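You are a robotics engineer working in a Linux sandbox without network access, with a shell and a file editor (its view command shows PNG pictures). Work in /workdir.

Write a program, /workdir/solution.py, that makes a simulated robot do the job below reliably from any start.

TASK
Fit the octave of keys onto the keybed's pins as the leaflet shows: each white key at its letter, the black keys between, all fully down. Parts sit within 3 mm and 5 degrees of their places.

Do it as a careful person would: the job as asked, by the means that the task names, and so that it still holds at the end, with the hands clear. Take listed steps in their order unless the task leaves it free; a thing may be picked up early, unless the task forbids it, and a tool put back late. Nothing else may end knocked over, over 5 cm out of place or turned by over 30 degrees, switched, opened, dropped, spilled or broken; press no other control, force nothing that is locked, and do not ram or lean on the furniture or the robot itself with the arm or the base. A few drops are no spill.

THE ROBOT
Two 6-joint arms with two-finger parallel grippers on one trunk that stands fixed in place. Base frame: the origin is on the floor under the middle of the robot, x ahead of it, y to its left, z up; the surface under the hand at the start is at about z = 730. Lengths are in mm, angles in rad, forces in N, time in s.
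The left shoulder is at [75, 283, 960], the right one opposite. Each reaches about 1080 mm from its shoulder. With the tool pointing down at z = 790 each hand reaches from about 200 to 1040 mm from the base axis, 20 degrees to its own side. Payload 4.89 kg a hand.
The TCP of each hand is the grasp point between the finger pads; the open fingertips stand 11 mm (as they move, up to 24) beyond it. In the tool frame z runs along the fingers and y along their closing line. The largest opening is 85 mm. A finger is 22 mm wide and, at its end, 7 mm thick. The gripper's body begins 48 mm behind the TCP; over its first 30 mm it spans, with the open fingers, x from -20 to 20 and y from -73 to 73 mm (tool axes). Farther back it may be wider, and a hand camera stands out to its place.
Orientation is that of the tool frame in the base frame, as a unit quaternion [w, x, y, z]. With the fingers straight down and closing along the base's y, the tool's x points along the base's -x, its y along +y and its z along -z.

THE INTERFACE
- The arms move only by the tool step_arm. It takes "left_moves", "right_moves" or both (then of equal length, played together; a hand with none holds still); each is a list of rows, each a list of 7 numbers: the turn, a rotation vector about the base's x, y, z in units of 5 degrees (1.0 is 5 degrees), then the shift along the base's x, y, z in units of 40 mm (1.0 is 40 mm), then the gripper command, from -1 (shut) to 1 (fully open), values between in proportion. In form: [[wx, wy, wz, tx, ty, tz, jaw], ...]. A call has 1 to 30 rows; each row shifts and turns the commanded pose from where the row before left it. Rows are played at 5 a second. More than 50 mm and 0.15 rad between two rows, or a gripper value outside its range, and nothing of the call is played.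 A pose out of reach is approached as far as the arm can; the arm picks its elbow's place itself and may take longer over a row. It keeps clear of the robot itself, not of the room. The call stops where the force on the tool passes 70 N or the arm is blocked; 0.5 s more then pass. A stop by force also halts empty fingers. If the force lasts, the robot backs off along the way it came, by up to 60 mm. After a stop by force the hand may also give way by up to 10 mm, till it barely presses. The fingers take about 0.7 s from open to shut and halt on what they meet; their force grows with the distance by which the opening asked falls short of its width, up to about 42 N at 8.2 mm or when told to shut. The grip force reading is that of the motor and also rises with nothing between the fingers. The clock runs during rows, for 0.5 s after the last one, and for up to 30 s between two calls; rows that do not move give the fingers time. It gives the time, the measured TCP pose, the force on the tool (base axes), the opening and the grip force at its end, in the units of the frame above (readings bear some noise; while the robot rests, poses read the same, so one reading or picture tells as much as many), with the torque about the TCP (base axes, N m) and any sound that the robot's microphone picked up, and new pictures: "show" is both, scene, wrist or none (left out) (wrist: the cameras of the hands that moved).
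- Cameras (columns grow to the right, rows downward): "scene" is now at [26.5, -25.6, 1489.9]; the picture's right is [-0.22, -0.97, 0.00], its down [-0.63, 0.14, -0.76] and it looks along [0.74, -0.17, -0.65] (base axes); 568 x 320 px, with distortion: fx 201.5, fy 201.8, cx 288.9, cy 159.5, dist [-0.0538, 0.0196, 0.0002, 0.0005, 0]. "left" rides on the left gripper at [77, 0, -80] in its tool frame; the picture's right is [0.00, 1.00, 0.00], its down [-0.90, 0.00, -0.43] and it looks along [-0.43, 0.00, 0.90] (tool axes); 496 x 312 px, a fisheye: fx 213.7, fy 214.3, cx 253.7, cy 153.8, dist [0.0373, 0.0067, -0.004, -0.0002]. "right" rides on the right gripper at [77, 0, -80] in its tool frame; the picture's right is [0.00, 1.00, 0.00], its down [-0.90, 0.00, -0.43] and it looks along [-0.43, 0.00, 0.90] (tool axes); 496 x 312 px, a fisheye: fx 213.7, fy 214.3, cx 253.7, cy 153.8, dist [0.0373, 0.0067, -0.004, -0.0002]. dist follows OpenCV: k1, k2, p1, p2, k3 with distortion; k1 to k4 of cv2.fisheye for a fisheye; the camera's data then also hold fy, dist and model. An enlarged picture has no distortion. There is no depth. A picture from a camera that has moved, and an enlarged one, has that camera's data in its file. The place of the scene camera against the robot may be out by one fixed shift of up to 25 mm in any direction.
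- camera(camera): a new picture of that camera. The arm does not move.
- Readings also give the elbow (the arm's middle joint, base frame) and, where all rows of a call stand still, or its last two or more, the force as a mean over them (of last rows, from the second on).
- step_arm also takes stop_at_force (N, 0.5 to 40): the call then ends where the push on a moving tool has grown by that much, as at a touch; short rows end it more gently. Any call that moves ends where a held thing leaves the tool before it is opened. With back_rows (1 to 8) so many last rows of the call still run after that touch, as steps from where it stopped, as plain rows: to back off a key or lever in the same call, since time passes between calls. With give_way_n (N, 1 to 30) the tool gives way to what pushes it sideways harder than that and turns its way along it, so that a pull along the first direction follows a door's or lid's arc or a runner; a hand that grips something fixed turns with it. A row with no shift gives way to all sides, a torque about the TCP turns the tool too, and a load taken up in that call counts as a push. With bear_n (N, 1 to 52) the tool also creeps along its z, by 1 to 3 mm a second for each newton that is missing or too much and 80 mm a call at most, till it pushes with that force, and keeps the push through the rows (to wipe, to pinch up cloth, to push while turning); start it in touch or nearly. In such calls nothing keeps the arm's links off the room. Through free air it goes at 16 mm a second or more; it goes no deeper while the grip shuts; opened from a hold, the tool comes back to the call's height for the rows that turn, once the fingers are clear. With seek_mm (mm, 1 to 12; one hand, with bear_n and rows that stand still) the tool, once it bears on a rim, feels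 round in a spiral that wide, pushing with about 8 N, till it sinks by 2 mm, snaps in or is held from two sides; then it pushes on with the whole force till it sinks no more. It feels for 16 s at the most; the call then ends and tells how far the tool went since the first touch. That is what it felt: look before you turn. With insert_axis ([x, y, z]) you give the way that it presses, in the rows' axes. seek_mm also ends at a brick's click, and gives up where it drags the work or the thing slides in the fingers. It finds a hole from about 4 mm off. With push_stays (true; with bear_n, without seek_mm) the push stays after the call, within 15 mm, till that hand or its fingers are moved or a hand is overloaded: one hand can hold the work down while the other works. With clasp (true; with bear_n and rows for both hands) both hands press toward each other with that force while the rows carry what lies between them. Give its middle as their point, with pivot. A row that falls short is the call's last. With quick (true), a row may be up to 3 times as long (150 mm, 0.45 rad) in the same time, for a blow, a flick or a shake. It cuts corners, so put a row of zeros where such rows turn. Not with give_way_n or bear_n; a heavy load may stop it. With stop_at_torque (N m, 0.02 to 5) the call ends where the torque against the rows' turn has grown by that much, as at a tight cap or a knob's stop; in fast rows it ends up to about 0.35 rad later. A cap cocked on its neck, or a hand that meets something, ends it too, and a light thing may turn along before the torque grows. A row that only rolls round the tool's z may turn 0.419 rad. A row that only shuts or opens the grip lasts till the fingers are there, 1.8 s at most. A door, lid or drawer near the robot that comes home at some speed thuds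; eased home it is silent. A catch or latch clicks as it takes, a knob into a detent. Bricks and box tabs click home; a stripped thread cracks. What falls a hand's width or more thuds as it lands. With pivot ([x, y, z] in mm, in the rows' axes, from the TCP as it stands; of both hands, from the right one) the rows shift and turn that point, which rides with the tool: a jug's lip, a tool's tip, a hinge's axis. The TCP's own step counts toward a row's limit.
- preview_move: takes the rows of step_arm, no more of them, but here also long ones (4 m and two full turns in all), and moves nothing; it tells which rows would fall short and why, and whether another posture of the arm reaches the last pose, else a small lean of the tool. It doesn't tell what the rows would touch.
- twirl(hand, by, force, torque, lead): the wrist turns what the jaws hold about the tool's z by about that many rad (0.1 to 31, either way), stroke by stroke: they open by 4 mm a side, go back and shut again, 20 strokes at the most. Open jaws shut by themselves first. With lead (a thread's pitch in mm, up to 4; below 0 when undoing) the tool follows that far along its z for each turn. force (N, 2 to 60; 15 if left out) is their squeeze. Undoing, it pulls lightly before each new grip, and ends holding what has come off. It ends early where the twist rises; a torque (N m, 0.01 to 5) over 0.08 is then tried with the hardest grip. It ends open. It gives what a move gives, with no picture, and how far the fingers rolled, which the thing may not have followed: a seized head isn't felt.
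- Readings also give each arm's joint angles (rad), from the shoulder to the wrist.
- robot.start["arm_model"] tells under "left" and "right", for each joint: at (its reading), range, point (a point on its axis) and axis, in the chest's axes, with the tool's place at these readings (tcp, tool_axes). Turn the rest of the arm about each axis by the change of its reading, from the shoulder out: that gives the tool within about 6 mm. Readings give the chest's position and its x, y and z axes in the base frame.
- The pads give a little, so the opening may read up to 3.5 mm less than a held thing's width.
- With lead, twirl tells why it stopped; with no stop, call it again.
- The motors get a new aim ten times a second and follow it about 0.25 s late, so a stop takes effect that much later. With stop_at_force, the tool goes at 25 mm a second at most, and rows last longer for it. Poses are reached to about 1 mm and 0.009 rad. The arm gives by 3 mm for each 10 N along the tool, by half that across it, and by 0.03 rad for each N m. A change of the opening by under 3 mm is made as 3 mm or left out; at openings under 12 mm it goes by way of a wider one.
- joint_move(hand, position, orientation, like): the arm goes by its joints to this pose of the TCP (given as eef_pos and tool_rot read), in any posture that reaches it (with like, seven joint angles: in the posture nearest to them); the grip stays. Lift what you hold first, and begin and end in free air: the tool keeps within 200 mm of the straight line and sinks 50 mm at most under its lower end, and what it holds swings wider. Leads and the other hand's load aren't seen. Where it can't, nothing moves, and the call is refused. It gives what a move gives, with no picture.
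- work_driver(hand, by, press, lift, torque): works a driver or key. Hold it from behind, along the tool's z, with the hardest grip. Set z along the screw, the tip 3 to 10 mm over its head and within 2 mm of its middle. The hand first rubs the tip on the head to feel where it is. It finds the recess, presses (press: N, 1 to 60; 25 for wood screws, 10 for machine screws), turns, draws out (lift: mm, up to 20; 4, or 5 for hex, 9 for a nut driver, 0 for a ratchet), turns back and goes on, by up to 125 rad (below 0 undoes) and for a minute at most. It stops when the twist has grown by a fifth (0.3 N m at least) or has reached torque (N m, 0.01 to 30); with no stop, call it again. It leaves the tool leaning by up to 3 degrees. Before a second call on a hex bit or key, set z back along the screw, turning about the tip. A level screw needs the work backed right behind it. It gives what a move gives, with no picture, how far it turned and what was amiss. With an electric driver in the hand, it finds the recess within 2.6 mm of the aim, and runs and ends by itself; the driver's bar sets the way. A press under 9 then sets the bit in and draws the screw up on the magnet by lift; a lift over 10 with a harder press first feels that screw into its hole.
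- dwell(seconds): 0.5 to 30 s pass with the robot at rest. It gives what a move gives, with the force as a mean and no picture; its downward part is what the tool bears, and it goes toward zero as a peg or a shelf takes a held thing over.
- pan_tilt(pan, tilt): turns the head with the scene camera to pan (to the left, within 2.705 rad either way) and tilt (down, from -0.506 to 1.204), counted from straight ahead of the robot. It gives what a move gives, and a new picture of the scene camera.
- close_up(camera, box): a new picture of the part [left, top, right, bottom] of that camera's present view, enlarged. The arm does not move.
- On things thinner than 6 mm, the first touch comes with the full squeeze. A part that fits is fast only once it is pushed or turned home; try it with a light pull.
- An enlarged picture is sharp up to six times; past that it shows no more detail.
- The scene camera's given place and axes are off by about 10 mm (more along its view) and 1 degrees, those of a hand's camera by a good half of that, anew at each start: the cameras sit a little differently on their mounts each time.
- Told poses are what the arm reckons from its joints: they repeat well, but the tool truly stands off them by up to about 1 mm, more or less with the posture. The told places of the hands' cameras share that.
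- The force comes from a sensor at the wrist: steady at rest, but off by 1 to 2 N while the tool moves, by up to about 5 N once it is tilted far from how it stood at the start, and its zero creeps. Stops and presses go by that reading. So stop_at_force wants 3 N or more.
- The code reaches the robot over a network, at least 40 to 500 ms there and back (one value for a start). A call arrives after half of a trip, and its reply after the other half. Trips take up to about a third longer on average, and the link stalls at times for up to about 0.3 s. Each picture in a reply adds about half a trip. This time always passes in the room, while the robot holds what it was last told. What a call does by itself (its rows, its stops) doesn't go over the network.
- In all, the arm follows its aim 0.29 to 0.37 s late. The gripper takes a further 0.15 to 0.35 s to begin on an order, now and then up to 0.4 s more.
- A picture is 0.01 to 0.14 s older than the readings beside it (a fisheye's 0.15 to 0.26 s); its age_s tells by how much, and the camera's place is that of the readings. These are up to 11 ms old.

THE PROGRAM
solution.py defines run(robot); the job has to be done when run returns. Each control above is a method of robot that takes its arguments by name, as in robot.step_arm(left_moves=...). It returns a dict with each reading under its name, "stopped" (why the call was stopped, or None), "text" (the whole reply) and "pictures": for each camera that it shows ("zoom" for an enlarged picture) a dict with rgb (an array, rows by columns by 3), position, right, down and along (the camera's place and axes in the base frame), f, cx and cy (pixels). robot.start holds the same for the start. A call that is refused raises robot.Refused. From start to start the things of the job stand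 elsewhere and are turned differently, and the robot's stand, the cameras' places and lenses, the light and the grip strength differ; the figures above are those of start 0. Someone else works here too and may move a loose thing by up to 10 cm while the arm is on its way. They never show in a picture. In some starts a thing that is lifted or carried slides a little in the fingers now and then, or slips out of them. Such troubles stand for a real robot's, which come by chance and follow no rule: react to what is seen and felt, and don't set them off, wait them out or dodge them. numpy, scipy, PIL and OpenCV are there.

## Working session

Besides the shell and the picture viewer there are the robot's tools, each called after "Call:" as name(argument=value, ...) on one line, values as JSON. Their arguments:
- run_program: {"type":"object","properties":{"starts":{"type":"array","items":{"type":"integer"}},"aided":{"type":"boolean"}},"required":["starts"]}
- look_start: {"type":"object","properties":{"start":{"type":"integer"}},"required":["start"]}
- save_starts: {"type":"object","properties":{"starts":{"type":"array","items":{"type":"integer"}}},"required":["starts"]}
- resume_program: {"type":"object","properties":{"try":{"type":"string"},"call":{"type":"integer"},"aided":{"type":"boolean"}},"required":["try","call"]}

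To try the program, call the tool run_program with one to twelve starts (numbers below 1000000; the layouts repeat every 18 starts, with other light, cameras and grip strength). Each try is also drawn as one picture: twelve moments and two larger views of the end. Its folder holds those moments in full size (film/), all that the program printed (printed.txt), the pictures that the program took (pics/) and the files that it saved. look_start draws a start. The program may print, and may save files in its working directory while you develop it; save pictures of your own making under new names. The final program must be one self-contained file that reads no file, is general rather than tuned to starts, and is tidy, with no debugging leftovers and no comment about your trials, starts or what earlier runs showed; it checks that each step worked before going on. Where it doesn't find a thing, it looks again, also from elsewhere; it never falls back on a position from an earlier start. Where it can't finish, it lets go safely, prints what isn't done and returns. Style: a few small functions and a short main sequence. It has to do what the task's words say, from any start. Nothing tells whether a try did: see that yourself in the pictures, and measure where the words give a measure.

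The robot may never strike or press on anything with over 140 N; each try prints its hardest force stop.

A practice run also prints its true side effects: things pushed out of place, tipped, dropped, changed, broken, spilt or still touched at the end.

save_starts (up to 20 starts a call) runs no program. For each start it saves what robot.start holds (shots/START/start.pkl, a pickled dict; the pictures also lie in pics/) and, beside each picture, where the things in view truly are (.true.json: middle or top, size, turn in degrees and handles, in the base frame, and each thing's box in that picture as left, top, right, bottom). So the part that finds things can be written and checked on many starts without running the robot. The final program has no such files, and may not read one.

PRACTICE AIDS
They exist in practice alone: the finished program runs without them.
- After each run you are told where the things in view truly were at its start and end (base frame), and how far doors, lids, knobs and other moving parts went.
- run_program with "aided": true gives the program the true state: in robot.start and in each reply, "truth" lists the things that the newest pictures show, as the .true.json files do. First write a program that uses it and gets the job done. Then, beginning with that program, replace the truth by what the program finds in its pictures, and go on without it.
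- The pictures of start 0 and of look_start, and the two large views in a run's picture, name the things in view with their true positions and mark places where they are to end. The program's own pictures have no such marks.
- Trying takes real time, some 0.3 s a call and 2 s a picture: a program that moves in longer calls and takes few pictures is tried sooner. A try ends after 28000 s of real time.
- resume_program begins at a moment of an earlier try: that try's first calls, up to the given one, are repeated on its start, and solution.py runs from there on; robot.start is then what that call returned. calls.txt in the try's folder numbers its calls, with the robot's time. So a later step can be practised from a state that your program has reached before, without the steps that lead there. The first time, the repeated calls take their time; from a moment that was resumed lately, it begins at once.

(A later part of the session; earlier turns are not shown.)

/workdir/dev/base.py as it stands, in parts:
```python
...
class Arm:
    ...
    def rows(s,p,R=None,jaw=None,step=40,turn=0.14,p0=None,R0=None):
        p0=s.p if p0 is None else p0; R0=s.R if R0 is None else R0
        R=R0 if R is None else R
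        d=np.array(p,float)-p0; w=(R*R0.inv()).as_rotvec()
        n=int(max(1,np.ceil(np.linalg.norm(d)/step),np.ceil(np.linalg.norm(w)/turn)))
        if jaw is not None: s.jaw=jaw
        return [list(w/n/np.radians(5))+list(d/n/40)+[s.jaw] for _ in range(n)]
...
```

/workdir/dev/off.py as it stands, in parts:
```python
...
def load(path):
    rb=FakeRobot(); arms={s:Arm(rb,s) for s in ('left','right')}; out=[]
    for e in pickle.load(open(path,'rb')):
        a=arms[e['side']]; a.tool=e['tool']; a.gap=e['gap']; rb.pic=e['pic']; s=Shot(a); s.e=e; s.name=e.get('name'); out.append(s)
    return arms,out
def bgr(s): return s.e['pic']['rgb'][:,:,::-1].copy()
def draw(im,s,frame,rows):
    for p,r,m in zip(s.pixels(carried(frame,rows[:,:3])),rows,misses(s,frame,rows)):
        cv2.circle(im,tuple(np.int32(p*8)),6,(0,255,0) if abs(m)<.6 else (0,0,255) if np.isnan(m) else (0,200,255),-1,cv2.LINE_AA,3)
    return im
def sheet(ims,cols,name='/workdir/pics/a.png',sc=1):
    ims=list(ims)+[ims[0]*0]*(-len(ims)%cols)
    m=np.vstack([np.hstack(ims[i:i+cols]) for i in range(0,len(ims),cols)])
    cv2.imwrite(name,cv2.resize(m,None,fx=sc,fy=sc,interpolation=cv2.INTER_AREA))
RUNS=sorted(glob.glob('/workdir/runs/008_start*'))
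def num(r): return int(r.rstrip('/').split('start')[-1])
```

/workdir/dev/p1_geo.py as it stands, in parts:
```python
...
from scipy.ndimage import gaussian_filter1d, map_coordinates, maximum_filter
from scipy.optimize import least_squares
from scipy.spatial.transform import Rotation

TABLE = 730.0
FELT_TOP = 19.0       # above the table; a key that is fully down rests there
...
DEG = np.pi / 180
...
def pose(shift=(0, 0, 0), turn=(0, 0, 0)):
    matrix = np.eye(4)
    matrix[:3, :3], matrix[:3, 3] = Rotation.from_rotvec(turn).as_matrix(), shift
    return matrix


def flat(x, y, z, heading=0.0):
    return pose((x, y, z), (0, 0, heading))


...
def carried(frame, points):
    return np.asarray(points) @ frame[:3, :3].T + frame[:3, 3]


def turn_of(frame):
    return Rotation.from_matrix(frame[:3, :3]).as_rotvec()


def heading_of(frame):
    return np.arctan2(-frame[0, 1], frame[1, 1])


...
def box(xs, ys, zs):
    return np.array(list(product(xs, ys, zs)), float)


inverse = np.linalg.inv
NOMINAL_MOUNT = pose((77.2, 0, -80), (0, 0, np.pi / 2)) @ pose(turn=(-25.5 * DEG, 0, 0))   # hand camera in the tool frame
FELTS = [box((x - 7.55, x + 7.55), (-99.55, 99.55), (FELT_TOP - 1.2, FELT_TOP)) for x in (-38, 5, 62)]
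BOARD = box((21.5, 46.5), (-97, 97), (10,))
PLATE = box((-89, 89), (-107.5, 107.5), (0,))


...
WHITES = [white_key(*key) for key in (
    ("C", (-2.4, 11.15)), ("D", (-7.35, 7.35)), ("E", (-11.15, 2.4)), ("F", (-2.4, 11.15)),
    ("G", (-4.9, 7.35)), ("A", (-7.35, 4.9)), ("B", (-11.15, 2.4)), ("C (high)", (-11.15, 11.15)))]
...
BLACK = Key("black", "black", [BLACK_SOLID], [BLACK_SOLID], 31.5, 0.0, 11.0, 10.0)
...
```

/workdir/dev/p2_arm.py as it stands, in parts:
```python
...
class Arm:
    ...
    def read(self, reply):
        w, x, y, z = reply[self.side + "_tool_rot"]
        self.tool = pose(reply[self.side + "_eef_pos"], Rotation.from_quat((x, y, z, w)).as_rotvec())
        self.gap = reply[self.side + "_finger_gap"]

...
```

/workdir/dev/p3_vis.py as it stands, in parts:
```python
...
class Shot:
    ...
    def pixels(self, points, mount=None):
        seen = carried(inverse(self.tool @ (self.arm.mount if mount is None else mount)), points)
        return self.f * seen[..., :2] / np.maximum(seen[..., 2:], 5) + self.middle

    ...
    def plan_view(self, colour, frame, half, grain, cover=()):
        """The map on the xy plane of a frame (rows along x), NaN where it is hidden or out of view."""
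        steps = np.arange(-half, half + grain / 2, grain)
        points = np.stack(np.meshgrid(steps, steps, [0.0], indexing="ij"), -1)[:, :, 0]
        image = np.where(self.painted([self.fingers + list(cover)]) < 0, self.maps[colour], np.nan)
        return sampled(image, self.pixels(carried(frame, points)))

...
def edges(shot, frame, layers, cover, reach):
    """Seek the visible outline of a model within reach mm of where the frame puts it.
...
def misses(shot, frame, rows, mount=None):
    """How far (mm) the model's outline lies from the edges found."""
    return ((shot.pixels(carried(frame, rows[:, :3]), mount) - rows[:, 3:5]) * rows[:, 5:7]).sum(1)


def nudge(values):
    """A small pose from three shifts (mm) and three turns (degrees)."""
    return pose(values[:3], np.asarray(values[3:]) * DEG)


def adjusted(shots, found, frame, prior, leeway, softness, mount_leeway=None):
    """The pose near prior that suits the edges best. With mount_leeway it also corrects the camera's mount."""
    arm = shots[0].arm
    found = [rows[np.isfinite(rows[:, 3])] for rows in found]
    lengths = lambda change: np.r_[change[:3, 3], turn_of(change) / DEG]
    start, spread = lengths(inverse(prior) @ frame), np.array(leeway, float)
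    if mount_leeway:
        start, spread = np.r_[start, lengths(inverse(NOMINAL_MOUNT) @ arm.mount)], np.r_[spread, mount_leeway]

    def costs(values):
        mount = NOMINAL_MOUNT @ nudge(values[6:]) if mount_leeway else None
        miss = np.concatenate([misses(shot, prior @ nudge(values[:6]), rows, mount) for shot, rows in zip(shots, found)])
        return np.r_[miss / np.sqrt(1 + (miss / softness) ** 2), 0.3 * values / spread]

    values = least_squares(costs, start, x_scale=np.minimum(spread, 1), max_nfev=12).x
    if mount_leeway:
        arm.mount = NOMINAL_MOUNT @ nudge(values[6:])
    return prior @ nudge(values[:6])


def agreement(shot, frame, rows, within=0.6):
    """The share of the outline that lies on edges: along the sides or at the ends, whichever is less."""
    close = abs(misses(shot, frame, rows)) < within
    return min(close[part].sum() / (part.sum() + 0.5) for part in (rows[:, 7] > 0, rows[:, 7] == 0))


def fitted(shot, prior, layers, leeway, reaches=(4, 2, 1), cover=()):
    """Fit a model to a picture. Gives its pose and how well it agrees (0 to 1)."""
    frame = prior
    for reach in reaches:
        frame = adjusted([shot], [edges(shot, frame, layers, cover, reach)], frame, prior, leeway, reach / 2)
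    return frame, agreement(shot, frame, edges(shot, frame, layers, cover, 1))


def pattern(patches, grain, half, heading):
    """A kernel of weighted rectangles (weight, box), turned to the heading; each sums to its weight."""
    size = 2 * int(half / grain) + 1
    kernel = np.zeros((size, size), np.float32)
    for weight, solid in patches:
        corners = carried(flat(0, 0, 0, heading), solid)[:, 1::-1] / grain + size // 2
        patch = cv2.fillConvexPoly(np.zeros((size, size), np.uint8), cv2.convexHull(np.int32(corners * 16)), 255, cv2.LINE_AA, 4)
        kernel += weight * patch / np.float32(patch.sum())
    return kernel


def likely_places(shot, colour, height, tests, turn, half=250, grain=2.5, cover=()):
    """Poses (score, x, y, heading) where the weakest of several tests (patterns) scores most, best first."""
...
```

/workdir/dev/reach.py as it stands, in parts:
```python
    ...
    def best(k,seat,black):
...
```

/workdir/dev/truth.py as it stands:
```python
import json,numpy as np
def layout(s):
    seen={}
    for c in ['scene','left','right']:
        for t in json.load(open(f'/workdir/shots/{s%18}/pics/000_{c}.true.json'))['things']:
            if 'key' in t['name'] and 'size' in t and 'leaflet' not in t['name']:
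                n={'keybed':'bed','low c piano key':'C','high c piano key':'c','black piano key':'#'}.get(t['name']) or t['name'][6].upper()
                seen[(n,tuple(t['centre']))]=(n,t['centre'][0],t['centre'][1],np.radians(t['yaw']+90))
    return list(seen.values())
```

View /workdir/pics/a.png

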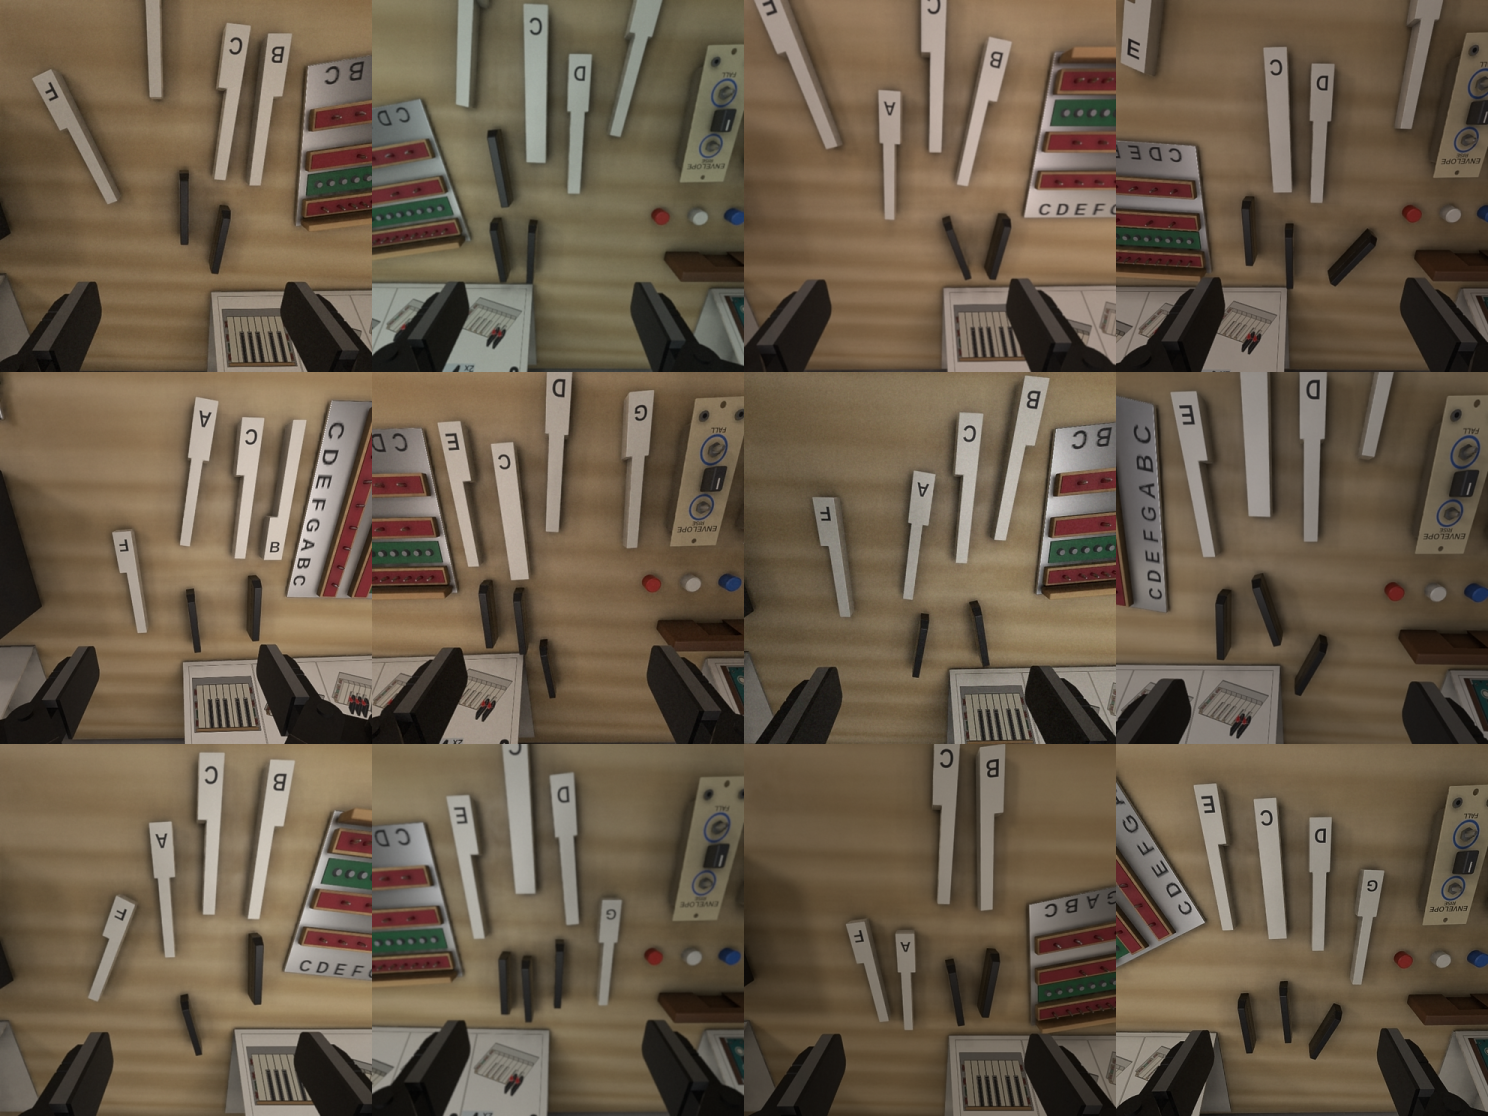

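View /workdir/start0/pics/000_scene.png

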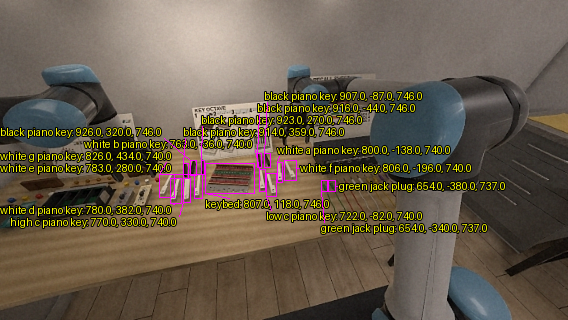

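```bash
cd /workdir; cat > dev/t1.py <<'EOF'
exec(open('/workdir/dev/off.py').read())
def strip(x,half=7): return box((x-half,x+half),(-95,95),(0,))
BED_TESTS=[[(1,strip(x)),(-1,strip(other,6))] for x,other in ((-38,-17),(-38,-62),(5,-17),(5,34),(62,34))]
ims=[]
for r in RUNS:
    arms,shots=load(r+'/log.pkl'); L=layout(num(r)); bed=[l for l in L if l[0]=='bed'][0]
    s=shots[0]; t=time.time()
    pl=likely_places(s,'red',TABLE+FELT_TOP,BED_TESTS,360,grain=3.5)
    print(num(r),np.array(bed[1:])*(1,1,1/DEG),[np.array(p)*(1,1,1,1/DEG) for p in pl[:3]],round(time.time()-t,2))
    ims.append(bgr(s))
sheet(ims,4,sc=.7)
EOF
python3 dev/t1.py
```

```text
Traceback (most recent call last):
  File "/workdir/dev/t1.py", line 8, in <module>
    pl=likely_places(s,'red',TABLE+FELT_TOP,BED_TESTS,360,grain=3.5)
  File "<string>", line 360, in likely_places
  File "<string>", line 347, in pattern
OverflowError: Python integer -1 out of bounds for uint8
```

```bash
cd /workdir; sed -i 's|kernel += weight \* patch / np.float32(patch.sum())|kernel += patch * np.float32(weight / patch.sum())|' dev/p3_vis.py; python3 dev/t1.py
```

```text
19 [788.  69.   8.] [array([  0.24, 788.1 ,  75.05,   8.  ]), array([  0.1 , 809.1 ,  64.55, 188.  ]), array([  0.09, 805.6 ,  89.05, 188.  ])] 0.88
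20 [840.  63.   9.] [array([  0.23, 836.97,  60.56,   8.  ]), array([  0.09, 854.47,  60.56, 188.  ]), array([  0.08, 850.97,  85.06, 188.  ])] 0.69
21 [791.  83. 180.] [array([  0.23, 790.53,  79.17, 180.  ]), array([  0.11, 773.03,  79.17,   0.  ]), array([  0.11, 773.03, 107.17, 356.  ])] 0.61
22 [873.  66.  -4.] [array([  0.23, 864.72,  75.05, 356.  ]), array([  0.07, 882.22,  64.55, 176.  ]), array([  0.06, 822.72,  75.05, 176.  ])] 0.62
24 [787.  30.  88.] [array([  0.24, 791.1 ,  32.26,  88.  ]), array([  0.13, 777.1 ,  49.76, 268.  ]), array([  0.1 , 829.6 ,  46.26, 264.  ])] 0.76
25 [796.  84.   0.] [array([  0.24, 788.01,  86.03,   0.  ]), array([  0.07, 805.51,  89.53, 180.  ]), array([  0.07, 805.51, 110.53, 184.  ])] 0.68
26 [780.  66.   5.] [array([  0.23, 781.19,  54.06,   4.  ]), array([  0.09, 802.19,  43.56, 184.  ]), array([  0.08, 798.69,  85.56, 184.  ])] 0.84
29 [786.  90. 260.] [array([  0.27, 784.22,  92.33, 260.  ]), array([  0.26, 798.22,  88.83, 260.  ]), array([  0.24, 815.72,  85.33, 260.  ])] 0.81
30 [813. 173. 174.] [array([  0.21, 805.45, 162.84, 172.  ]), array([  0.11, 787.95, 162.84, 352.  ]), array([  0.1 , 791.45, 187.34, 352.  ])] 0.83
31 [819.  77.   3.] [array([  0.23, 809.14,  77.87,   4.  ]), array([  0.08, 830.14,  67.37, 184.  ]), array([  0.07, 826.64, 119.87, 184.  ])] 0.74
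34 [867.  69.  12.] [array([  0.22, 868.92,  67.84,  12.  ]), array([  0.08, 886.42,  71.34, 192.  ]), array([  0.07, 889.92,  53.84, 192.  ])] 0.87
35 [759. 165. -66.] [array([  0.26, 759.97, 162.16, 296.  ]), array([  0.14, 763.47, 144.66, 116.  ]), array([  0.11, 787.97, 155.16, 112.  ])] 0.87
```

```bash
cd /workdir; python3 - <<'EOF'
s=open('dev/p1_geo.py').read()
s=s.replace('''BOARD = box((21.5, 46.5), (-97, 97), (10,))
PLATE = box((-89, 89), (-107.5, 107.5), (0,))
''','''RAIL = box((77.5, 86), (-107.5, 107.5), (0, 31))
PLATE = box((-89, 89), (-107.5, 107.5), (0, 3))
''')
open('dev/p1_geo.py','w').write(s)
EOF
cat > dev/t2.py <<'EOF'
exec(open('/workdir/dev/off.py').read())
def patch(xs,ys=(-95,95)): return box(xs,ys,(0,))
BED_TESTS=[[(1,patch((x-7,x+7))),(-1,patch((o-6,o+6)))] for x,o in ((-38,-17),(-38,-62),(5,-17),(5,34),(62,34))]
BED_TESTS+=[[(w,patch((x-6,x+6),(side*y,side*(y+12)))) for x in (-38,5) for w,y in ((.5,84),(-.5,104))] for side in (-1,1)]
BARE=[("red",FELTS),(None,[RAIL])]
ims=[]
for r in RUNS:
    arms,shots=load(r+'/log.pkl'); L=layout(num(r)); bed=[l for l in L if l[0]=='bed'][0]
    pl=likely_places(shots[0],'red',TABLE+FELT_TOP,BED_TESTS,360,grain=3.5)
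    print(num(r),np.array(bed[1:])*(1,1,1/DEG),[np.array(p)*(1,1,1,1/DEG) for p in pl[:3]])
    for side in arms:
        t=time.time()
        cal=[s for s in shots if s.name=='cal' and s.arm.side==side]
        found=[];qs=[]
        for s in cal:
            _,x,y,h=likely_places(s,'red',TABLE+FELT_TOP,BED_TESTS,360,half=180,grain=3)[0]
            f,q=fitted(s,flat(x,y,TABLE,h),BARE,(10,10,10,2,2,5),reaches=(5,3,1.5)); qs.append(q)
            found.append(edges(s,f,BARE,(),1))
        f=prior=flat(*f[:2,3],TABLE,heading_of(f))
        for soft in (30,3,1,.4):
            f=adjusted(cal,found,f,prior,(30,30,1,.3,.3,10),soft,(8,8,8,1,1,1))
        found=[edges(s,f,BARE,(),1) for s in cal]
        f=adjusted(cal,found,f,prior,(30,30,1,.3,.3,10),.4,(8,8,8,1,1,1))
        m=inverse(NOMINAL_MOUNT)@arms[side].mount
        print('   ',side[0],np.array(qs),f[:3,3],turn_of(f)/DEG,round(heading_of(f)/DEG,2),'mount',m[:3,3],turn_of(m)/DEG,np.array([agreement(s,f,rows) for s,rows in zip(cal,found)]),np.array([np.nanmedian(abs(misses(s,f,rows))) for s,rows in zip(cal,found)]),round(time.time()-t,1))
        if num(r) in (19,24,29): ims+=[draw(bgr(s),s,f,rows) for s,rows in zip(cal,found)] if side=='left' else []
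    pickle.dump({k:a.mount for k,a in arms.items()},open(r+'/mounts.pkl','wb'))
sheet(ims,4,sc=.9)
EOF
python3 dev/t2.py
```

```text
19 [788.  69.   8.] [array([  0.2 , 788.1 ,  75.05,   8.  ]), array([  0.08, 805.6 ,  82.05, 188.  ]), array([  0.08, 809.1 ,  71.55, 188.  ])]
    l [0.   0.06 0.03 0.  ] [789.85  74.43 730.  ] [0. 0. 8.] 8.0 mount [-0.  0.  0.] [ 0.  0. -0.] [0.   0.01 0.03 0.  ] [2.73 1.87 1.61 1.68] 3.8
    r [0.33 0.06 0.03 0.46] [781.76  69.08 730.  ] [ 0. -0.  8.] 8.0 mount [0. 0. 0.] [ 0.  0. -0.] [0.   0.49 0.   0.46] [2.89 0.47 2.25 0.36] 3.6
20 [840.  63.   9.] [array([  0.18, 836.97,  60.56,   8.  ]), array([  0.09, 854.47,  60.56, 188.  ]), array([  0.06, 794.97,  60.56, 188.  ])]
    l [0.03 0.17 0.06 0.03] [836.35  62.7  730.  ] [0. 0. 8.] 8.0 mount [-0.  0.  0.] [ 0. -0. -0.] [0.03 0.04 0.05 0.03] [1.74 2.53 3.06 1.81] 3.5
    r [0.24 0.12 0.29 0.14] [843.14  65.67 730.  ] [0. 0. 8.] 8.0 mount [-0. -0. -0.] [ 0.  0. -0.] [0.03 0.11 0.05 0.14] [1.73 2.06 2.71 2.02] 3.5
21 [791.  83. 180.] [array([  0.21, 790.53,  79.17, 180.  ]), array([  0.11, 773.03,  79.17,   0.  ]), array([  0.05, 825.53,  75.67,   0.  ])]
    l [0.99 0.93 0.99 0.98] [793.64  78.62 730.  ] [ -0.     0.   179.44] 179.44 mount [0. 0. 0.] [-0.  0.  0.] [0.   0.07 0.   0.03] [2.91 1.31 1.81 1.02] 4.0
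    r [0.99 0.96 0.99 0.99] [787.45  76.22 730.  ] [  -0.     -0.   -179.95] -179.95 mount [ 0. -0.  0.] [0. 0. 0.] [0.   0.   0.02 0.49] [3.07 0.4  1.54 0.3 ] 3.9
22 [873.  66.  -4.] [array([  0.2 , 864.72,  75.05, 356.  ]), array([  0.07, 882.22,  68.05, 176.  ]), array([  0.06, 822.72,  75.05, 176.  ])]
    l [0.17 0.12 0.22 0.17] [868.99  73.26 730.  ] [-0.  0. -4.] -4.0 mount [-0.  0.  0.] [ 0. -0. -0.] [0.12 0.21 0.   0.17] [0.77 1.05 3.17 0.92] 3.7
    r [0.   0.   0.31 0.04] [865.09  60.06 730.  ] [ 0.  0. -4.] -4.0 mount [0. 0. 0.] [0. 0. 0.] [0.   0.01 0.01 0.04] [3.24 2.84 1.66 1.33] 3.4
24 [787.  30.  88.] [array([  0.17, 791.1 ,  32.26,  88.  ]), array([  0.11, 791.1 ,  49.76, 268.  ]), array([  0.06, 784.1 ,   0.76, 268.  ])]
    l [0. 0. 0. 0.] [791.74  29.08 730.  ] [ 0. -0. 88.] 88.0 mount [0. 0. 0.] [0. 0. 0.] [0.08 0.   0.   0.  ] [2.02 1.82 2.53 1.34] 3.6
    r [0. 0. 0. 0.] [785.72  27.25 730.  ] [ 0.  0. 88.] 88.0 mount [0. 0. 0.] [0. 0. 0.] [0.17 0.   0.   0.  ] [2.77 3.07 1.51 2.02] 3.8
25 [796.  84.   0.] [array([  0.21, 788.01,  86.03,   0.  ]), array([  0.07, 805.51,  89.53, 180.  ]), array([  0.07, 746.01,  89.53, 180.  ])]
    l [0.99 0.99 0.99 0.96] [786.05  85.94 730.  ] [-0.    0.    1.33] 1.33 mount [-0.  0.  0.] [ 0. -0.  0.] [0.   0.   0.   0.74] [1.18 1.69 1.14 0.43] 3.5
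    r [0.99 0.99 0.92 0.98] [785.39  76.75 730.  ] [0.   0.   0.82] 0.82 mount [-0.  0. -0.] [-0. -0. -0.] [0.04 0.   0.03 0.  ] [1.92 2.09 0.35 2.51] 3.7
26 [780.  66.   5.] [array([  0.16, 781.19,  54.06,   4.  ]), array([  0.07, 742.69,  54.06, 184.  ]), array([  0.07, 802.19,  50.56, 184.  ])]
    l [0.   0.03 0.   0.  ] [781.35  56.   730.  ] [-0.  0.  4.] 4.0 mount [0. 0. 0.] [ 0. -0.  0.] [0. 0. 0. 0.] [1.88 1.25 2.1  1.22] 3.5
    r [0.03 0.17 0.03 0.03] [779.16  65.42 730.  ] [-0.  0.  4.] 4.0 mount [-0. -0.  0.] [ 0. -0.  0.] [0.   0.   0.   0.03] [2.36 2.43 1.82 1.83] 3.4
29 [786.  90. 260.] [array([  0.14, 787.72,  88.83, 260.  ]), array([  0.06, 787.72,  67.83,  80.  ]), array([  0.06, 798.22, 130.83,  80.  ])]
    l [0.03 0.   0.   0.03] [785.04  91.57 730.  ] [   0.    0. -100.] -100.0 mount [ 0. -0.  0.] [0. 0. 0.] [0.   0.   0.03 0.03] [1.68 1.72 2.15 2.49] 3.5
    r [0. 0. 0. 0.] [779.26  95.6  730.  ] [  -0.   -0. -100.] -100.0 mount [-0.  0.  0.] [ 0.  0. -0.] [0.   0.33 0.   0.  ] [0.92 0.96 1.74 1.11] 4.0
30 [813. 173. 174.] [array([  0.17, 808.95, 166.34, 176.  ]), array([  0.1 , 787.95, 166.34, 352.  ]), array([  0.06, 840.45, 155.84, 356.  ])]
    l [0.2  0.2  0.21 0.08] [810.33 169.91 730.  ] [ -0.   0. 172.] 172.0 mount [0. 0. 0.] [-0.  0.  0.] [0.02 0.   0.08 0.08] [2.39 1.71 2.54 1.5 ] 3.6
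    r [0.08 0.16 0.12 0.14] [806.16 182.02 730.  ] [  0.  -0. 176.] 176.0 mount [0. 0. 0.] [ 0.  0. -0.] [0.   0.14 0.03 0.14] [2.52 1.9  1.68 1.59] 3.5
31 [819.  77.   3.] [array([  0.19, 812.64,  77.87,   4.  ]), array([  0.07, 830.14,  70.87, 184.  ]), array([  0.06, 770.64,  70.87, 184.  ])]
    l [0.07 0.24 0.38 0.03] [811.77  78.58 730.  ] [-0.  0.  4.] 4.0 mount [-0.  0.  0.] [ 0. -0. -0.] [0.   0.09 0.   0.03] [3.19 1.29 2.16 1.47] 3.5
    r [0. 0. 0. 0.] [818.91  76.67 730.  ] [-0.  0.  4.] 4.0 mount [0. 0. 0.] [0. 0. 0.] [0. 0. 0. 0.] [1.39 1.02 1.53 1.56] 3.7
34 [867.  69.  12.] [array([  0.18, 868.92,  67.84,  12.  ]), array([  0.08, 886.42,  71.34, 192.  ]), array([  0.05, 830.42,  53.84, 192.  ])]
    l [0.   0.   0.   0.14] [874.67  68.66 730.  ] [-0. -0. 12.] 12.0 mount [0. 0. 0.] [-0. -0.  0.] [0.16 0.   0.   0.14] [1.49 2.31 2.69 1.09] 3.4
    r [0.   0.   0.43 0.07] [863.59  72.29 730.  ] [ 0.  0. 12.] 12.0 mount [-0.  0.  0.] [ 0. -0. -0.] [0.03 0.02 0.   0.07] [1.69 1.6  0.85 1.02] 3.4
35 [759. 165. -66.] [array([  0.18, 756.47, 162.16, 296.  ]), array([  0.13, 763.47, 144.66, 116.  ]), array([  0.06, 735.47, 193.66, 116.  ])]
    l [0.14 0.16 0.16 0.09] [759.32 161.6  730.  ] [ -0.   0. -64.] -64.0 mount [-0.  0. -0.] [-0. -0. -0.] [0.06 0.16 0.16 0.09] [2.54 1.71 1.59 1.45] 3.3
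    r [0.03 0.18 0.16 0.22] [751.54 165.49 730.  ] [  0.  -0. -68.] -68.0 mount [ 0. -0.  0.] [0. 0. 0.] [0.12 0.11 0.04 0.22] [1.89 2.25 2.88 1.35] 3.3
```

```bash
cd /workdir; python3 - <<'EOF'
s=open('dev/p3_vis.py').read()
a=s.index('def adjusted'); b=s.index('def agreement')
s=s[:a]+'''def adjusted(shots, found, frame, prior, leeway, softness, mount_leeway=None):
    """The pose near prior that suits the edges best. With mount_leeway it also corrects the camera's mount."""
    arm = shots[0].arm
    found = [rows[np.isfinite(rows[:, 3])] for rows in found]
    values, spread = departure(prior, frame), np.array(leeway, float)
    if mount_leeway:
        values, spread = np.r_[values, departure(NOMINAL_MOUNT, arm.mount)], np.r_[spread, mount_leeway]

    def errors(values):
        mount = NOMINAL_MOUNT @ nudge(values[6:]) if mount_leeway else None
        return np.concatenate([misses(shot, prior @ nudge(values[:6]), rows, mount) for shot, rows in zip(shots, found)])

    stiffness = (0.5 / spread) ** 2
    slopes = np.array([errors(values + step) - errors(values) for step in 0.01 * np.eye(len(values))]) / 0.01
    for _ in range(8):
        miss = errors(values)
        weighted = slopes / (1 + (miss / softness) ** 2) ** 2
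        values = values - np.linalg.solve(weighted @ slopes.T + np.diag(stiffness), weighted @ miss + stiffness * values)
    if mount_leeway:
        arm.mount = NOMINAL_MOUNT @ nudge(values[6:])
    return prior @ nudge(values[:6])


'''+s[b:]
s=s.replace('''def adjusted(''','''def departure(frame, other):
    """The nudge that leads from one pose to the other."""
    change = inverse(frame) @ other
    return np.r_[change[:3, 3], turn_of(change) / DEG]


def adjusted(''',1)
open('dev/p3_vis.py','w').write(s)
s=open('dev/p1_geo.py').read()
s=s.replace('from scipy.optimize import least_squares\n','')
open('dev/p1_geo.py','w').write(s)
EOF
python3 dev/t2.py | cut -c1-200
```

```text
19 [788.  69.   8.] [array([  0.2 , 788.1 ,  75.05,   8.  ]), array([  0.08, 805.6 ,  82.05, 188.  ]), array([  0.08, 809.1 ,  71.55, 188.  ])]
    l [0.99 0.96 0.99 0.9 ] [787.74  69.32 729.95] [ 0.15 -0.1   8.01] 8.01 mount [-6.17 -0.4  -5.25] [ 0.29  0.16 -0.31] [0.99 0.96 0.99 0.9 ] [0.12 0.11 0.06 0.07] 3.3
    r [0.99 0.99 0.99 0.96] [787.74  69.15 730.17] [0.04 0.12 7.8 ] 7.8 mount [-3.94  3.37  6.04] [-0.14  0.17  0.13] [0.99 0.99 0.99 0.95] [0.11 0.12 0.17 0.16] 3.3
20 [840.  63.   9.] [array([  0.18, 836.97,  60.56,   8.  ]), array([  0.09, 854.47,  60.56, 188.  ]), array([  0.06, 794.97,  60.56, 188.  ])]
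    l [0.99 0.93 0.99 0.88] [839.62  62.96 730.59] [ 0.24 -0.13  8.6 ] 8.6 mount [ 4.87  2.38 -7.1 ] [ 0.19 -0.66  0.31] [0.82 0.93 0.58 0.41] [0.13 0.19 0.12 0.1 ] 3.3
    r [0.99 0.98 0.99 0.91] [840.6   63.12 730.17] [-0.04  0.03  9.31] 9.31 mount [-3.4  -2.24 -0.67] [0.57 0.17 0.03] [0.99 0.98 0.99 0.91] [0.13 0.19 0.16 0.16] 3.3
21 [791.  83. 180.] [array([  0.21, 790.53,  79.17, 180.  ]), array([  0.11, 773.03,  79.17,   0.  ]), array([  0.05, 825.53,  75.67,   0.  ])]
    l [0.99 0.93 0.99 0.98] [791.    83.27 729.44] [  0.37  -0.1  179.78] 179.78 mount [ 3.95 -1.1  -3.74] [ 0.07  0.06 -0.44] [0.88 0.9  0.99 0.98] [0.19 0.15 0.13 0.14] 3.3
    r [0.99 0.96 0.99 0.99] [791.59  83.12 730.14] [   0.03    0.04 -179.84] -179.84 mount [2.73 2.82 3.32] [-0.5   0.61  0.33] [0.99 0.97 0.99 0.99] [0.1  0.18 0.13 0.11] 3.3
22 [873.  66.  -4.] [array([  0.2 , 864.72,  75.05, 356.  ]), array([  0.07, 882.22,  68.05, 176.  ]), array([  0.06, 822.72,  75.05, 176.  ])]
    l [0.99 0.93 0.99 0.94] [873.12  65.75 730.67] [-0.08 -0.16 -3.43] -3.43 mount [-5.68  3.33  3.35] [-0.54 -0.22 -0.27] [0.98 0.99 0.99 0.96] [0.15 0.15 0.11 0.14] 3.3
    r [0.99 0.91 0.98 0.91] [873.83  64.24 729.35] [-0.19 -0.24 -3.4 ] -3.4 mount [1.85 3.65 7.84] [-0.27  0.04 -0.24] [0.   0.89 0.95 0.9 ] [0.08 0.19 0.15 0.09] 3.3
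24 [787.  30.  88.] [array([  0.17, 791.1 ,  32.26,  88.  ]), array([  0.11, 791.1 ,  49.76, 268.  ]), array([  0.06, 784.1 ,   0.76, 268.  ])]
    l [0.99 0.94 0.99 0.94] [786.78  29.73 730.31] [ 0.07 -0.04 88.24] 88.24 mount [  0.29  -1.65 -13.33] [ 0.3   0.11 -0.59] [0.96 0.96 0.99 0.99] [0.19 0.21 0.08 0.12] 3.3
    r [0.99 0.99 0.99 0.87] [787.3   29.97 730.02] [-0.16 -0.06 88.31] 88.31 mount [ 2.36  3.32 -9.  ] [-0.47  0.47  0.35] [0.99 0.99 0.98 0.99] [0.11 0.09 0.18 0.14] 3.5
25 [796.  84.   0.] [array([  0.21, 788.01,  86.03,   0.  ]), array([  0.07, 805.51,  89.53, 180.  ]), array([  0.07, 746.01,  89.53, 180.  ])]
    l [0.99 0.99 0.99 0.96] [795.34  83.3  730.67] [-0.06  0.12  0.44] 0.44 mount [0.95 6.69 6.75] [-0.02 -0.59  0.48] [0.77 0.99 0.99 0.96] [0.17 0.11 0.11 0.12] 3.3
    r [0.99 0.99 0.93 0.98] [796.19  84.15 730.06] [ 0.07  0.08 -0.06] -0.06 mount [ 2.68  1.11 16.78] [0.07 0.01 1.12] [0.97 0.99 0.86 0.97] [0.14 0.12 0.28 0.16] 3.3
26 [780.  66.   5.] [array([  0.16, 781.19,  54.06,   4.  ]), array([  0.07, 742.69,  54.06, 184.  ]), array([  0.07, 802.19,  50.56, 184.  ])]
    l [0.99 0.96 0.99 0.88] [780.92  65.23 731.03] [ 0.01 -0.36  4.57] 4.57 mount [  6.92   1.65 -10.12] [0.43 0.49 0.48] [0.88 0.9  0.7  0.88] [0.16 0.18 0.11 0.07] 3.3
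    r [0.99 0.99 0.96 0.94] [779.94  65.35 729.8 ] [-0.03  0.31  5.13] 5.13 mount [-3.58  0.14  8.42] [0.63 0.53 0.32] [0.99 0.99 0.99 0.94] [0.16 0.12 0.21 0.15] 3.3
29 [786.  90. 260.] [array([  0.14, 787.72,  88.83, 260.  ]), array([  0.06, 787.72,  67.83,  80.  ]), array([  0.06, 798.22, 130.83,  80.  ])]
    l [0.11 0.99 0.11 0.09] [786.04  89.99 730.7 ] [   0.04   -0.03 -100.54] -100.54 mount [ 2.16 -3.36 22.94] [-0.12 -0.57 -0.24] [0.99 0.99 0.98 0.93] [0.13 0.16 0.12 0.17] 3.4
    r [0.99 0.99 0.99 0.63] [785.74  89.38 729.26] [ -0.11  -0.09 -99.98] -99.98 mount [-6.05  0.67 -5.51] [-0.42 -0.14 -0.5 ] [0.99 0.99 0.85 0.99] [0.07 0.14 0.13 0.11] 3.4
30 [813. 173. 174.] [array([  0.17, 808.95, 166.34, 176.  ]), array([  0.1 , 787.95, 166.34, 352.  ]), array([  0.06, 840.45, 155.84, 356.  ])]
    l [0.99 0.91 0.99 0.98] [812.36 172.57 729.58] [  0.14   0.03 173.87] 173.87 mount [ 2.26 -1.56  1.17] [-0.71  0.62 -0.03] [0.96 0.88 0.99 0.98] [0.11 0.24 0.09 0.15] 3.7
    r [0.96 0.96 0.95 0.99] [812.56 172.07 729.18] [  0.02  -0.1  173.6 ] 173.6 mount [-8.71 -0.4   7.45] [-0.18 -0.31  0.32] [0.96 0.96 0.98 0.98] [0.07 0.18 0.12 0.12] 4.1
31 [819.  77.   3.] [array([  0.19, 812.64,  77.87,   4.  ]), array([  0.07, 830.14,  70.87, 184.  ]), array([  0.06, 770.64,  70.87, 184.  ])]
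    l [0.99 0.79 0.99 0.85] [819.69  77.61 731.51] [ 0.16 -0.18  3.39] 3.39 mount [0.32 4.72 0.75] [-0.38  0.02  0.08] [0.68 0.84 0.49 0.75] [0.15 0.28 0.18 0.15] 3.6
    r [0.99 0.95 0.99 0.83] [819.38  77.19 730.54] [-0.17 -0.24  3.63] 3.63 mount [ 1.96  0.94 -7.89] [-0.18 -0.38  0.11] [0.9  0.97 0.99 0.86] [0.09 0.24 0.15 0.1 ] 3.4
34 [867.  69.  12.] [array([  0.18, 868.92,  67.84,  12.  ]), array([  0.08, 886.42,  71.34, 192.  ]), array([  0.05, 830.42,  53.84, 192.  ])]
    l [0.99 0.99 0.99 0.87] [867.62  68.44 730.05] [-0.01 -0.23 11.88] 11.88 mount [ 0.8  -3.4  -9.49] [ 0.04  0.01 -0.39] [0.99 0.99 0.99 0.87] [0.1  0.12 0.07 0.07] 3.6
    r [0.99 0.91 0.99 0.91] [866.76  68.55 731.24] [-0.12  0.21 12.06] 12.06 mount [-3.78  0.51  4.85] [-0.08  0.27 -0.17] [0.99 0.91 0.93 0.9 ] [0.12 0.21 0.11 0.17] 3.4
35 [759. 165. -66.] [array([  0.18, 756.47, 162.16, 296.  ]), array([  0.13, 763.47, 144.66, 116.  ]), array([  0.06, 735.47, 193.66, 116.  ])]
    l [0.99 0.99 0.99 0.93] [758.51 165.38 730.86] [  0.05   0.03 -65.67] -65.67 mount [ 2.61 -1.55 -5.12] [-0.61 -0.01  0.22] [0.99 0.99 0.99 0.93] [0.16 0.06 0.12 0.15] 3.3
    r [0.99 0.93 0.97 0.98] [758.68 165.15 728.95] [ -0.16  -0.   -65.66] -65.66 mount [-4.86 -1.26  8.76] [-0.79  0.99  0.34] [0.99 0.88 0.97 0.9 ] [0.1  0.24 0.1  0.15] 3.5
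```

```bash
cd /workdir; python3 -c "import cv2,PIL;print(cv2.__version__,PIL.__version__)"; cat > dev/t3.py <<'EOF'
exec(open('/workdir/dev/off.py').read())
KN={k.name[0] if len(k.name)==1 else 'c':k for k in WHITES}; KN['#']=BLACK
acc={}; ims=[]; 
for r in RUNS:
    arms,shots=load(r+'/log.pkl'); L=layout(num(r))
    for k,m in pickle.load(open(r+'/mounts.pkl','rb')).items(): arms[k].mount=m
    for n,x,y,h in L:
        if n=='bed': continue
        k=KN[n]; res=[]
        for s in shots:
            if s.name!='survey': continue
            f0=flat(x,y,TABLE,h); px=s.pixels(carried(f0,np.vstack(k.solids)))
            if px.min()<3 or px.max()>492: continue
            f,q=fitted(s,f0,[(k.colour,k.faces)],(5,5,.5,.1,.1,3))
            d=departure(f0,f); res.append((q,d[0],d[1],d[2],d[5]))
            if n!='#' and q>.8:
                v=s.plan_view('white',f@pose((-54,0,20)),12,.25)[::-1,::-1]
                if np.isfinite(v).all(): acc.setdefault(n,[]).append(v/np.median(v[10:-10,10:-10]))
        res=np.array(res).reshape(-1,5)
        print(num(r),n,len(res),res[:,0],'| dx',res[:,1],'dy',res[:,2]) if len(res)==0 or res[:,0].max()<.85 or (res[:,0]<.6).any() else None
pickle.dump(acc,open('/workdir/dev/letters.pkl','wb'))
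sheet([cv2.cvtColor(np.uint8(np.clip(np.mean(acc[n],0)*200,0,255)),8) for n in 'CDEFGABc']+[cv2.cvtColor(np.uint8(np.clip(acc[n][0]*200,0,255)),8) for n in 'CDEFGABc'],8,sc=2)
EOF
python3 dev/t3.py | cut -c1-200
```

```text
4.12.0 12.3.0
19 # 6 [0.98 0.81 0.48 0.65 0.79 0.  ] | dx [-0.54 -0.52 -1.9  -0.67 -0.51  0.  ] dy [ 0.29  0.78  0.44 -0.14  0.1   0.  ]
19 # 6 [0.83 0.92 0.38 0.83 0.   0.  ] | dx [-0.97 -0.74 -1.24 -0.95  0.    0.  ] dy [ 0.83  1.12  0.99  0.77 -0.   -0.  ]
19 # 6 [0.95 0.   0.71 0.62 0.95 0.  ] | dx [-0.39  0.   -0.42 -0.07  0.5   0.  ] dy [-0.58  0.   -1.41 -0.44  0.09  0.  ]
19 # 7 [0.63 0.98 0.8  0.86 0.98 0.95 0.  ] | dx [-1.15 -1.01 -1.28 -1.03 -0.65  0.07  0.  ] dy [ 2.53 -0.09 -0.85 -1.11 -0.14  0.5   0.  ]
20 B 2 [0.62 0.84] | dx [1.22 0.08] dy [0.68 0.5 ]
20 # 5 [0.86 0.76 0.92 0.95 0.57] | dx [ 1.36  0.46 -1.16 -0.78 -2.47] dy [-0.07 -1.86 -1.52 -0.26 -1.41]
20 # 6 [0.97 0.89 0.28 0.44 0.54 0.  ] | dx [ 1.16 -0.41 -1.02 -0.53 -1.59  0.  ] dy [-1.33 -2.9  -3.14 -1.51 -2.13 -0.  ]
20 # 6 [0.8  0.   0.62 0.83 0.   0.  ] | dx [ 0.34 -0.74 -1.94 -1.39  0.    0.  ] dy [-1.52 -1.06 -2.38 -1.19  0.    0.  ]
20 # 6 [0.   0.98 0.86 0.92 0.95 0.  ] | dx [-3.16  0.65  0.25 -0.38 -0.41 -0.73] dy [-0.89  0.43  1.72  1.22  0.62  0.5 ]
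20 # 5 [0.95 0.   0.52 0.95 0.92] | dx [ 1.23  0.    0.44 -0.31 -0.32] dy [0.78 0.   1.22 0.68 1.16]
21 C 3 [0.95 0.97 0.48] | dx [0.07 0.32 0.45] dy [1.16 0.34 1.1 ]
21 # 6 [0.67 0.   0.57 0.48 0.87 0.85] | dx [ 0.09  0.   -2.18 -0.86 -1.65 -2.77] dy [-0.33  0.   -0.86 -0.19  0.56 -0.17]
21 # 7 [0.98 0.4  0.8  0.98 0.7  0.   0.  ] | dx [ 0.17  0.24 -1.96 -0.64 -1.41  0.    0.  ] dy [-0.74  0.53 -0.97 -0.31  0.39  0.    0.  ]
21 # 7 [0.83 0.86 0.58 0.51 0.   0.51 0.  ] | dx [-0.27  0.23 -1.51 -1.08 -0.    0.49 -0.  ] dy [-1.01 -1.75 -1.94 -0.98  0.    2.24  0.  ]
21 # 7 [0.63 0.   0.79 0.35 0.92 0.98 0.  ] | dx [-1.76  0.    0.85  1.15  1.99  0.85  0.  ] dy [ 0.28 -0.    0.82  0.77  1.66  1.43 -0.  ]
21 # 6 [0.79 0.57 0.74 0.55 0.95 0.  ] | dx [1.2  1.28 2.36 1.18 2.44 0.  ] dy [-0.32  0.03 -0.04 -0.06  0.37  0.  ]
22 # 5 [0.   0.86 0.89 0.49 0.98] | dx [-0.    1.84  1.36  1.92  2.99] dy [0.   1.92 0.69 0.51 1.09]
22 # 6 [0.98 0.98 0.46 0.55 0.97 0.  ] | dx [0.47 1.52 2.09 1.05 1.59 0.  ] dy [ 0.16  0.93  0.06 -0.46 -1.1   0.  ]
22 # 6 [0.98 0.95 0.51 0.79 0.   0.  ] | dx [ 0.72  1.38  2.32  1.19 -0.   -1.97] dy [-0.44  0.19 -0.44 -0.76  0.   -2.12]
22 # 6 [0.   0.95 0.7  0.8  0.98 0.  ] | dx [-0.    0.74 -1.69 -1.4  -0.64 -2.56] dy [ 0.   -1.07  0.02 -0.42 -0.92 -1.47]
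22 # 5 [0.89 0.93 0.51 0.41 0.97] | dx [ 1.1  -0.38 -0.73 -0.7  -1.31] dy [-1.22  0.75  0.37 -0.88 -0.95]
24 # 3 [0.95 0.51 0.92] | dx [-0.56 -0.39  0.13] dy [ 0.42 -0.35 -1.1 ]
24 # 6 [0.8  0.54 0.62 0.74 0.98 0.  ] | dx [-0.05  0.75  1.01  0.44  0.11  0.  ] dy [ 0.54  0.34 -0.74 -0.48  1.43  0.  ]
24 # 6 [0.98 0.   0.86 0.67 0.86 0.  ] | dx [-0.76 -0.   -0.15 -0.55  0.28 -0.  ] dy [ 0.23 -0.   -0.19 -0.3  -1.34 -0.  ]
24 # 7 [0.63 0.   0.98 0.95 0.76 0.98 0.67] | dx [1.03 0.   1.2  1.51 1.14 0.06 0.74] dy [-0.86 -0.    0.61  1.54  0.98  0.36  1.47]
24 # 6 [0.97 0.92 0.48 0.74 0.98 0.  ] | dx [ 1.37  1.71  0.94 -0.16 -0.85  0.  ] dy [0.48 1.57 0.34 0.22 0.58 0.  ]
25 # 3 [0.73 0.54 0.  ] | dx [-0.4 -0.7  0. ] dy [ 0.06 -0.38  0.  ]
25 # 6 [0.98 0.62 0.51 0.6  0.76 0.  ] | dx [-0.23 -0.84 -1.66 -0.41 -0.24  0.  ] dy [-0.41 -0.1  -0.28 -0.61 -0.63  0.  ]
25 # 6 [0.98 0.68 0.7  0.98 0.   0.  ] | dx [-0.18 -1.16 -1.45 -0.28 -0.   -0.  ] dy [-0.5  -0.16 -0.12 -0.54  0.    0.  ]
25 # 5 [0.   0.98 0.86 0.91 0.98] | dx [ 0.    0.18  1.56  0.9  -0.76] dy [0.   0.05 0.68 2.78 1.84]
26 F 4 [0.65 0.77 0.48 0.48] | dx [-1.9  -1.09 -0.29 -1.01] dy [-0.76 -0.56 -0.68 -1.02]
26 A 6 [0.97 0.76 0.71 0.97 0.9  0.58] | dx [-0.26 -1.04 -0.93 -0.35  0.07 -0.23] dy [-0.16 -0.28 -0.73 -0.05  0.04 -0.87]
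26 # 3 [0.7  0.46 0.76] | dx [ 4.33  2.19 -0.12] dy [-1.61 -1.03 -1.94]
26 # 6 [0.97 0.   0.19 0.51 0.81 0.  ] | dx [ 3.42  0.    2.21  1.4  -0.62  0.  ] dy [-2.17  0.   -0.77 -2.19 -2.68  0.  ]
26 # 6 [0.55 0.54 0.6  0.95 0.   0.  ] | dx [-3.19 -4.85 -4.19 -1.84  0.    0.  ] dy [-0.91  0.4   1.86  0.93  0.    0.  ]
26 # 4 [0.   0.83 0.51 0.79] | dx [0.   0.06 0.01 0.07] dy [ 0.   -0.24 -0.31 -0.53]
26 # 3 [0.86 0.48 0.98] | dx [ 0.35 -0.13  0.29] dy [-0.76 -0.95 -1.24]
29 C 5 [0.58 0.95 0.9  0.71 0.95] | dx [ 1.22  0.16 -0.73  0.25 -0.83] dy [ 0.23  0.83 -0.09 -0.47 -0.44]
29 F 4 [0.82 0.65 0.52 0.97] | dx [0.42 0.19 0.1  0.75] dy [-0.29 -0.17  0.27  0.14]
29 A 5 [0.84 0.97 0.52 0.65 0.65] | dx [-0.16 -0.79  0.23 -0.35 -0.97] dy [ 1.    0.41 -0.15 -0.38 -0.11]
29 # 3 [0.77 0.98 0.37] | dx [2.05 1.51 0.24] dy [-0.17 -0.62 -1.54]
29 # 5 [0.98 0.51 0.98 0.98 0.  ] | dx [1.29 2.17 0.89 0.53 0.  ] dy [-0.9  -1.89 -1.8  -0.78 -0.  ]
29 # 4 [0.98 0.57 0.98 0.  ] | dx [ 0.93  0.59  0.31 -0.  ] dy [-0.61 -1.5  -0.74 -0.  ]
29 # 6 [0.   0.55 0.51 0.79 0.74 0.36] | dx [ 1.5   0.1  -0.32 -0.71 -0.48 -1.15] dy [-1.15  0.84  1.31  0.8   0.41  0.57]
29 # 6 [0.95 0.   0.92 0.98 0.54 0.  ] | dx [ 0.5  -0.06 -0.43 -0.32 -0.38  0.  ] dy [ 1.48  1.25  0.89  0.52  0.79 -0.  ]
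30 B 4 [0.77 0.83 0.77 0.65] | dx [ 0.44 -0.14  0.24  0.22] dy [ 0.21  0.28 -0.2   0.09]
30 # 6 [0.51 0.   0.77 0.95 0.73 0.16] | dx [-0.22  0.    0.49  0.19  0.22  0.63] dy [ 0.17  0.    0.32 -0.02  0.58  0.33]
30 # 6 [0.92 0.79 0.44 0.51 0.63 0.  ] | dx [-0.05 -0.32 -0.56  0.35  0.64  0.  ] dy [0.13 0.42 0.68 0.07 0.36 0.  ]
30 # 6 [0.86 0.77 0.68 0.79 0.   0.  ] | dx [-0.24 -0.77 -1.44  0.48  0.35  0.  ] dy [-0.27 -0.11  0.59 -0.18  1.19 -0.  ]
30 # 6 [0.22 0.98 0.92 0.7  0.95 0.  ] | dx [ 0.39 -0.32 -0.32 -0.08 -0.3   0.91] dy [ 0.61 -0.33 -0.38 -0.64 -0.31  0.27]
31 # 6 [0.73 0.   0.34 0.55 0.92 0.  ] | dx [ 0.17 -0.    1.66  0.35  0.96 -0.  ] dy [1.85 0.   1.23 1.35 0.02 0.  ]
31 # 7 [0.91 0.79 0.35 0.44 0.51 0.   0.  ] | dx [ 0.65  1.28 -0.47  0.98  1.1   0.   -1.3 ] dy [ 1.06  0.9   0.02  0.28 -1.01  0.    1.28]
31 # 6 [0.98 0.79 0.25 0.51 0.   0.59] | dx [-0.87 -0.88 -1.03 -1.23  0.    0.48] dy [-0.88 -0.43  0.17 -0.31  0.   -1.64]
31 # 6 [0.   0.95 0.86 0.89 0.95 0.62] | dx [ 1.52  0.59  0.52 -0.42 -0.29 -0.97] dy [0.33 0.44 1.72 1.31 0.89 1.56]
31 # 3 [0.9  0.4  0.92] | dx [ 1.4   0.58 -0.68] dy [0.46 0.75 1.1 ]
34 A 6 [0.84 0.   0.58 0.97 0.84 0.65] | dx [ 0.5   0.   -0.33  0.14 -0.17 -1.1 ] dy [-0.01  0.    1.16  0.48  0.81  1.6 ]
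34 # 6 [0.86 0.   0.51 0.46 0.92 0.79] | dx [0.76 0.   0.65 0.78 0.61 1.53] dy [ 0.11 -0.   -0.38  0.06 -0.05 -0.83]
34 # 6 [0.95 0.94 0.95 0.92 0.6  0.  ] | dx [0.62 0.84 0.85 0.63 0.64 0.  ] dy [-0.11  4.64 -0.51 -0.19 -0.26  0.  ]
34 # 6 [0.86 0.49 0.92 0.77 0.51 0.87] | dx [ 0.24  0.63  0.59  0.67  0.96 -0.62] dy [-0.63 -0.61 -1.05 -0.91 -1.44  0.93]
34 # 6 [0.   0.98 0.89 0.92 0.98 0.  ] | dx [ 1.42  0.94  0.26 -0.18  0.26  0.  ] dy [-0.08 -0.38  0.51  0.48  0.2   0.  ]
34 # 6 [0.98 0.81 0.51 0.52 0.95 0.  ] | dx [ 0.26  0.34 -0.19 -0.27 -0.68  0.  ] dy [-0.23  0.6   1.05  0.69  1.28  0.  ]
35 C 4 [0.58 0.97 0.97 0.9 ] | dx [ 1.65  1.53 -0.26 -1.37] dy [0.31 1.38 0.63 0.41]
35 # 3 [0.97 0.98 0.47] | dx [-1.22  0.35  1.76] dy [2.07 2.08 1.44]
35 # 5 [0.97 0.   0.51 0.51 0.97] | dx [-0.84  0.    1.5   0.64  2.4 ] dy [1.28 0.   2.18 0.79 0.57]
35 # 6 [0.8  0.79 0.51 0.44 0.41 0.  ] | dx [ 3.01  0.08  1.66 -1.59 -0.57  0.  ] dy [-0.29  1.16  1.55  2.38  1.13  0.  ]
35 # 6 [0.83 0.74 0.48 0.32 0.63 0.  ] | dx [-0.31  0.56 -1.75 -1.1  -1.99 -0.  ] dy [ 0.71  1.55  1.33  0.12 -0.06  0.  ]
```

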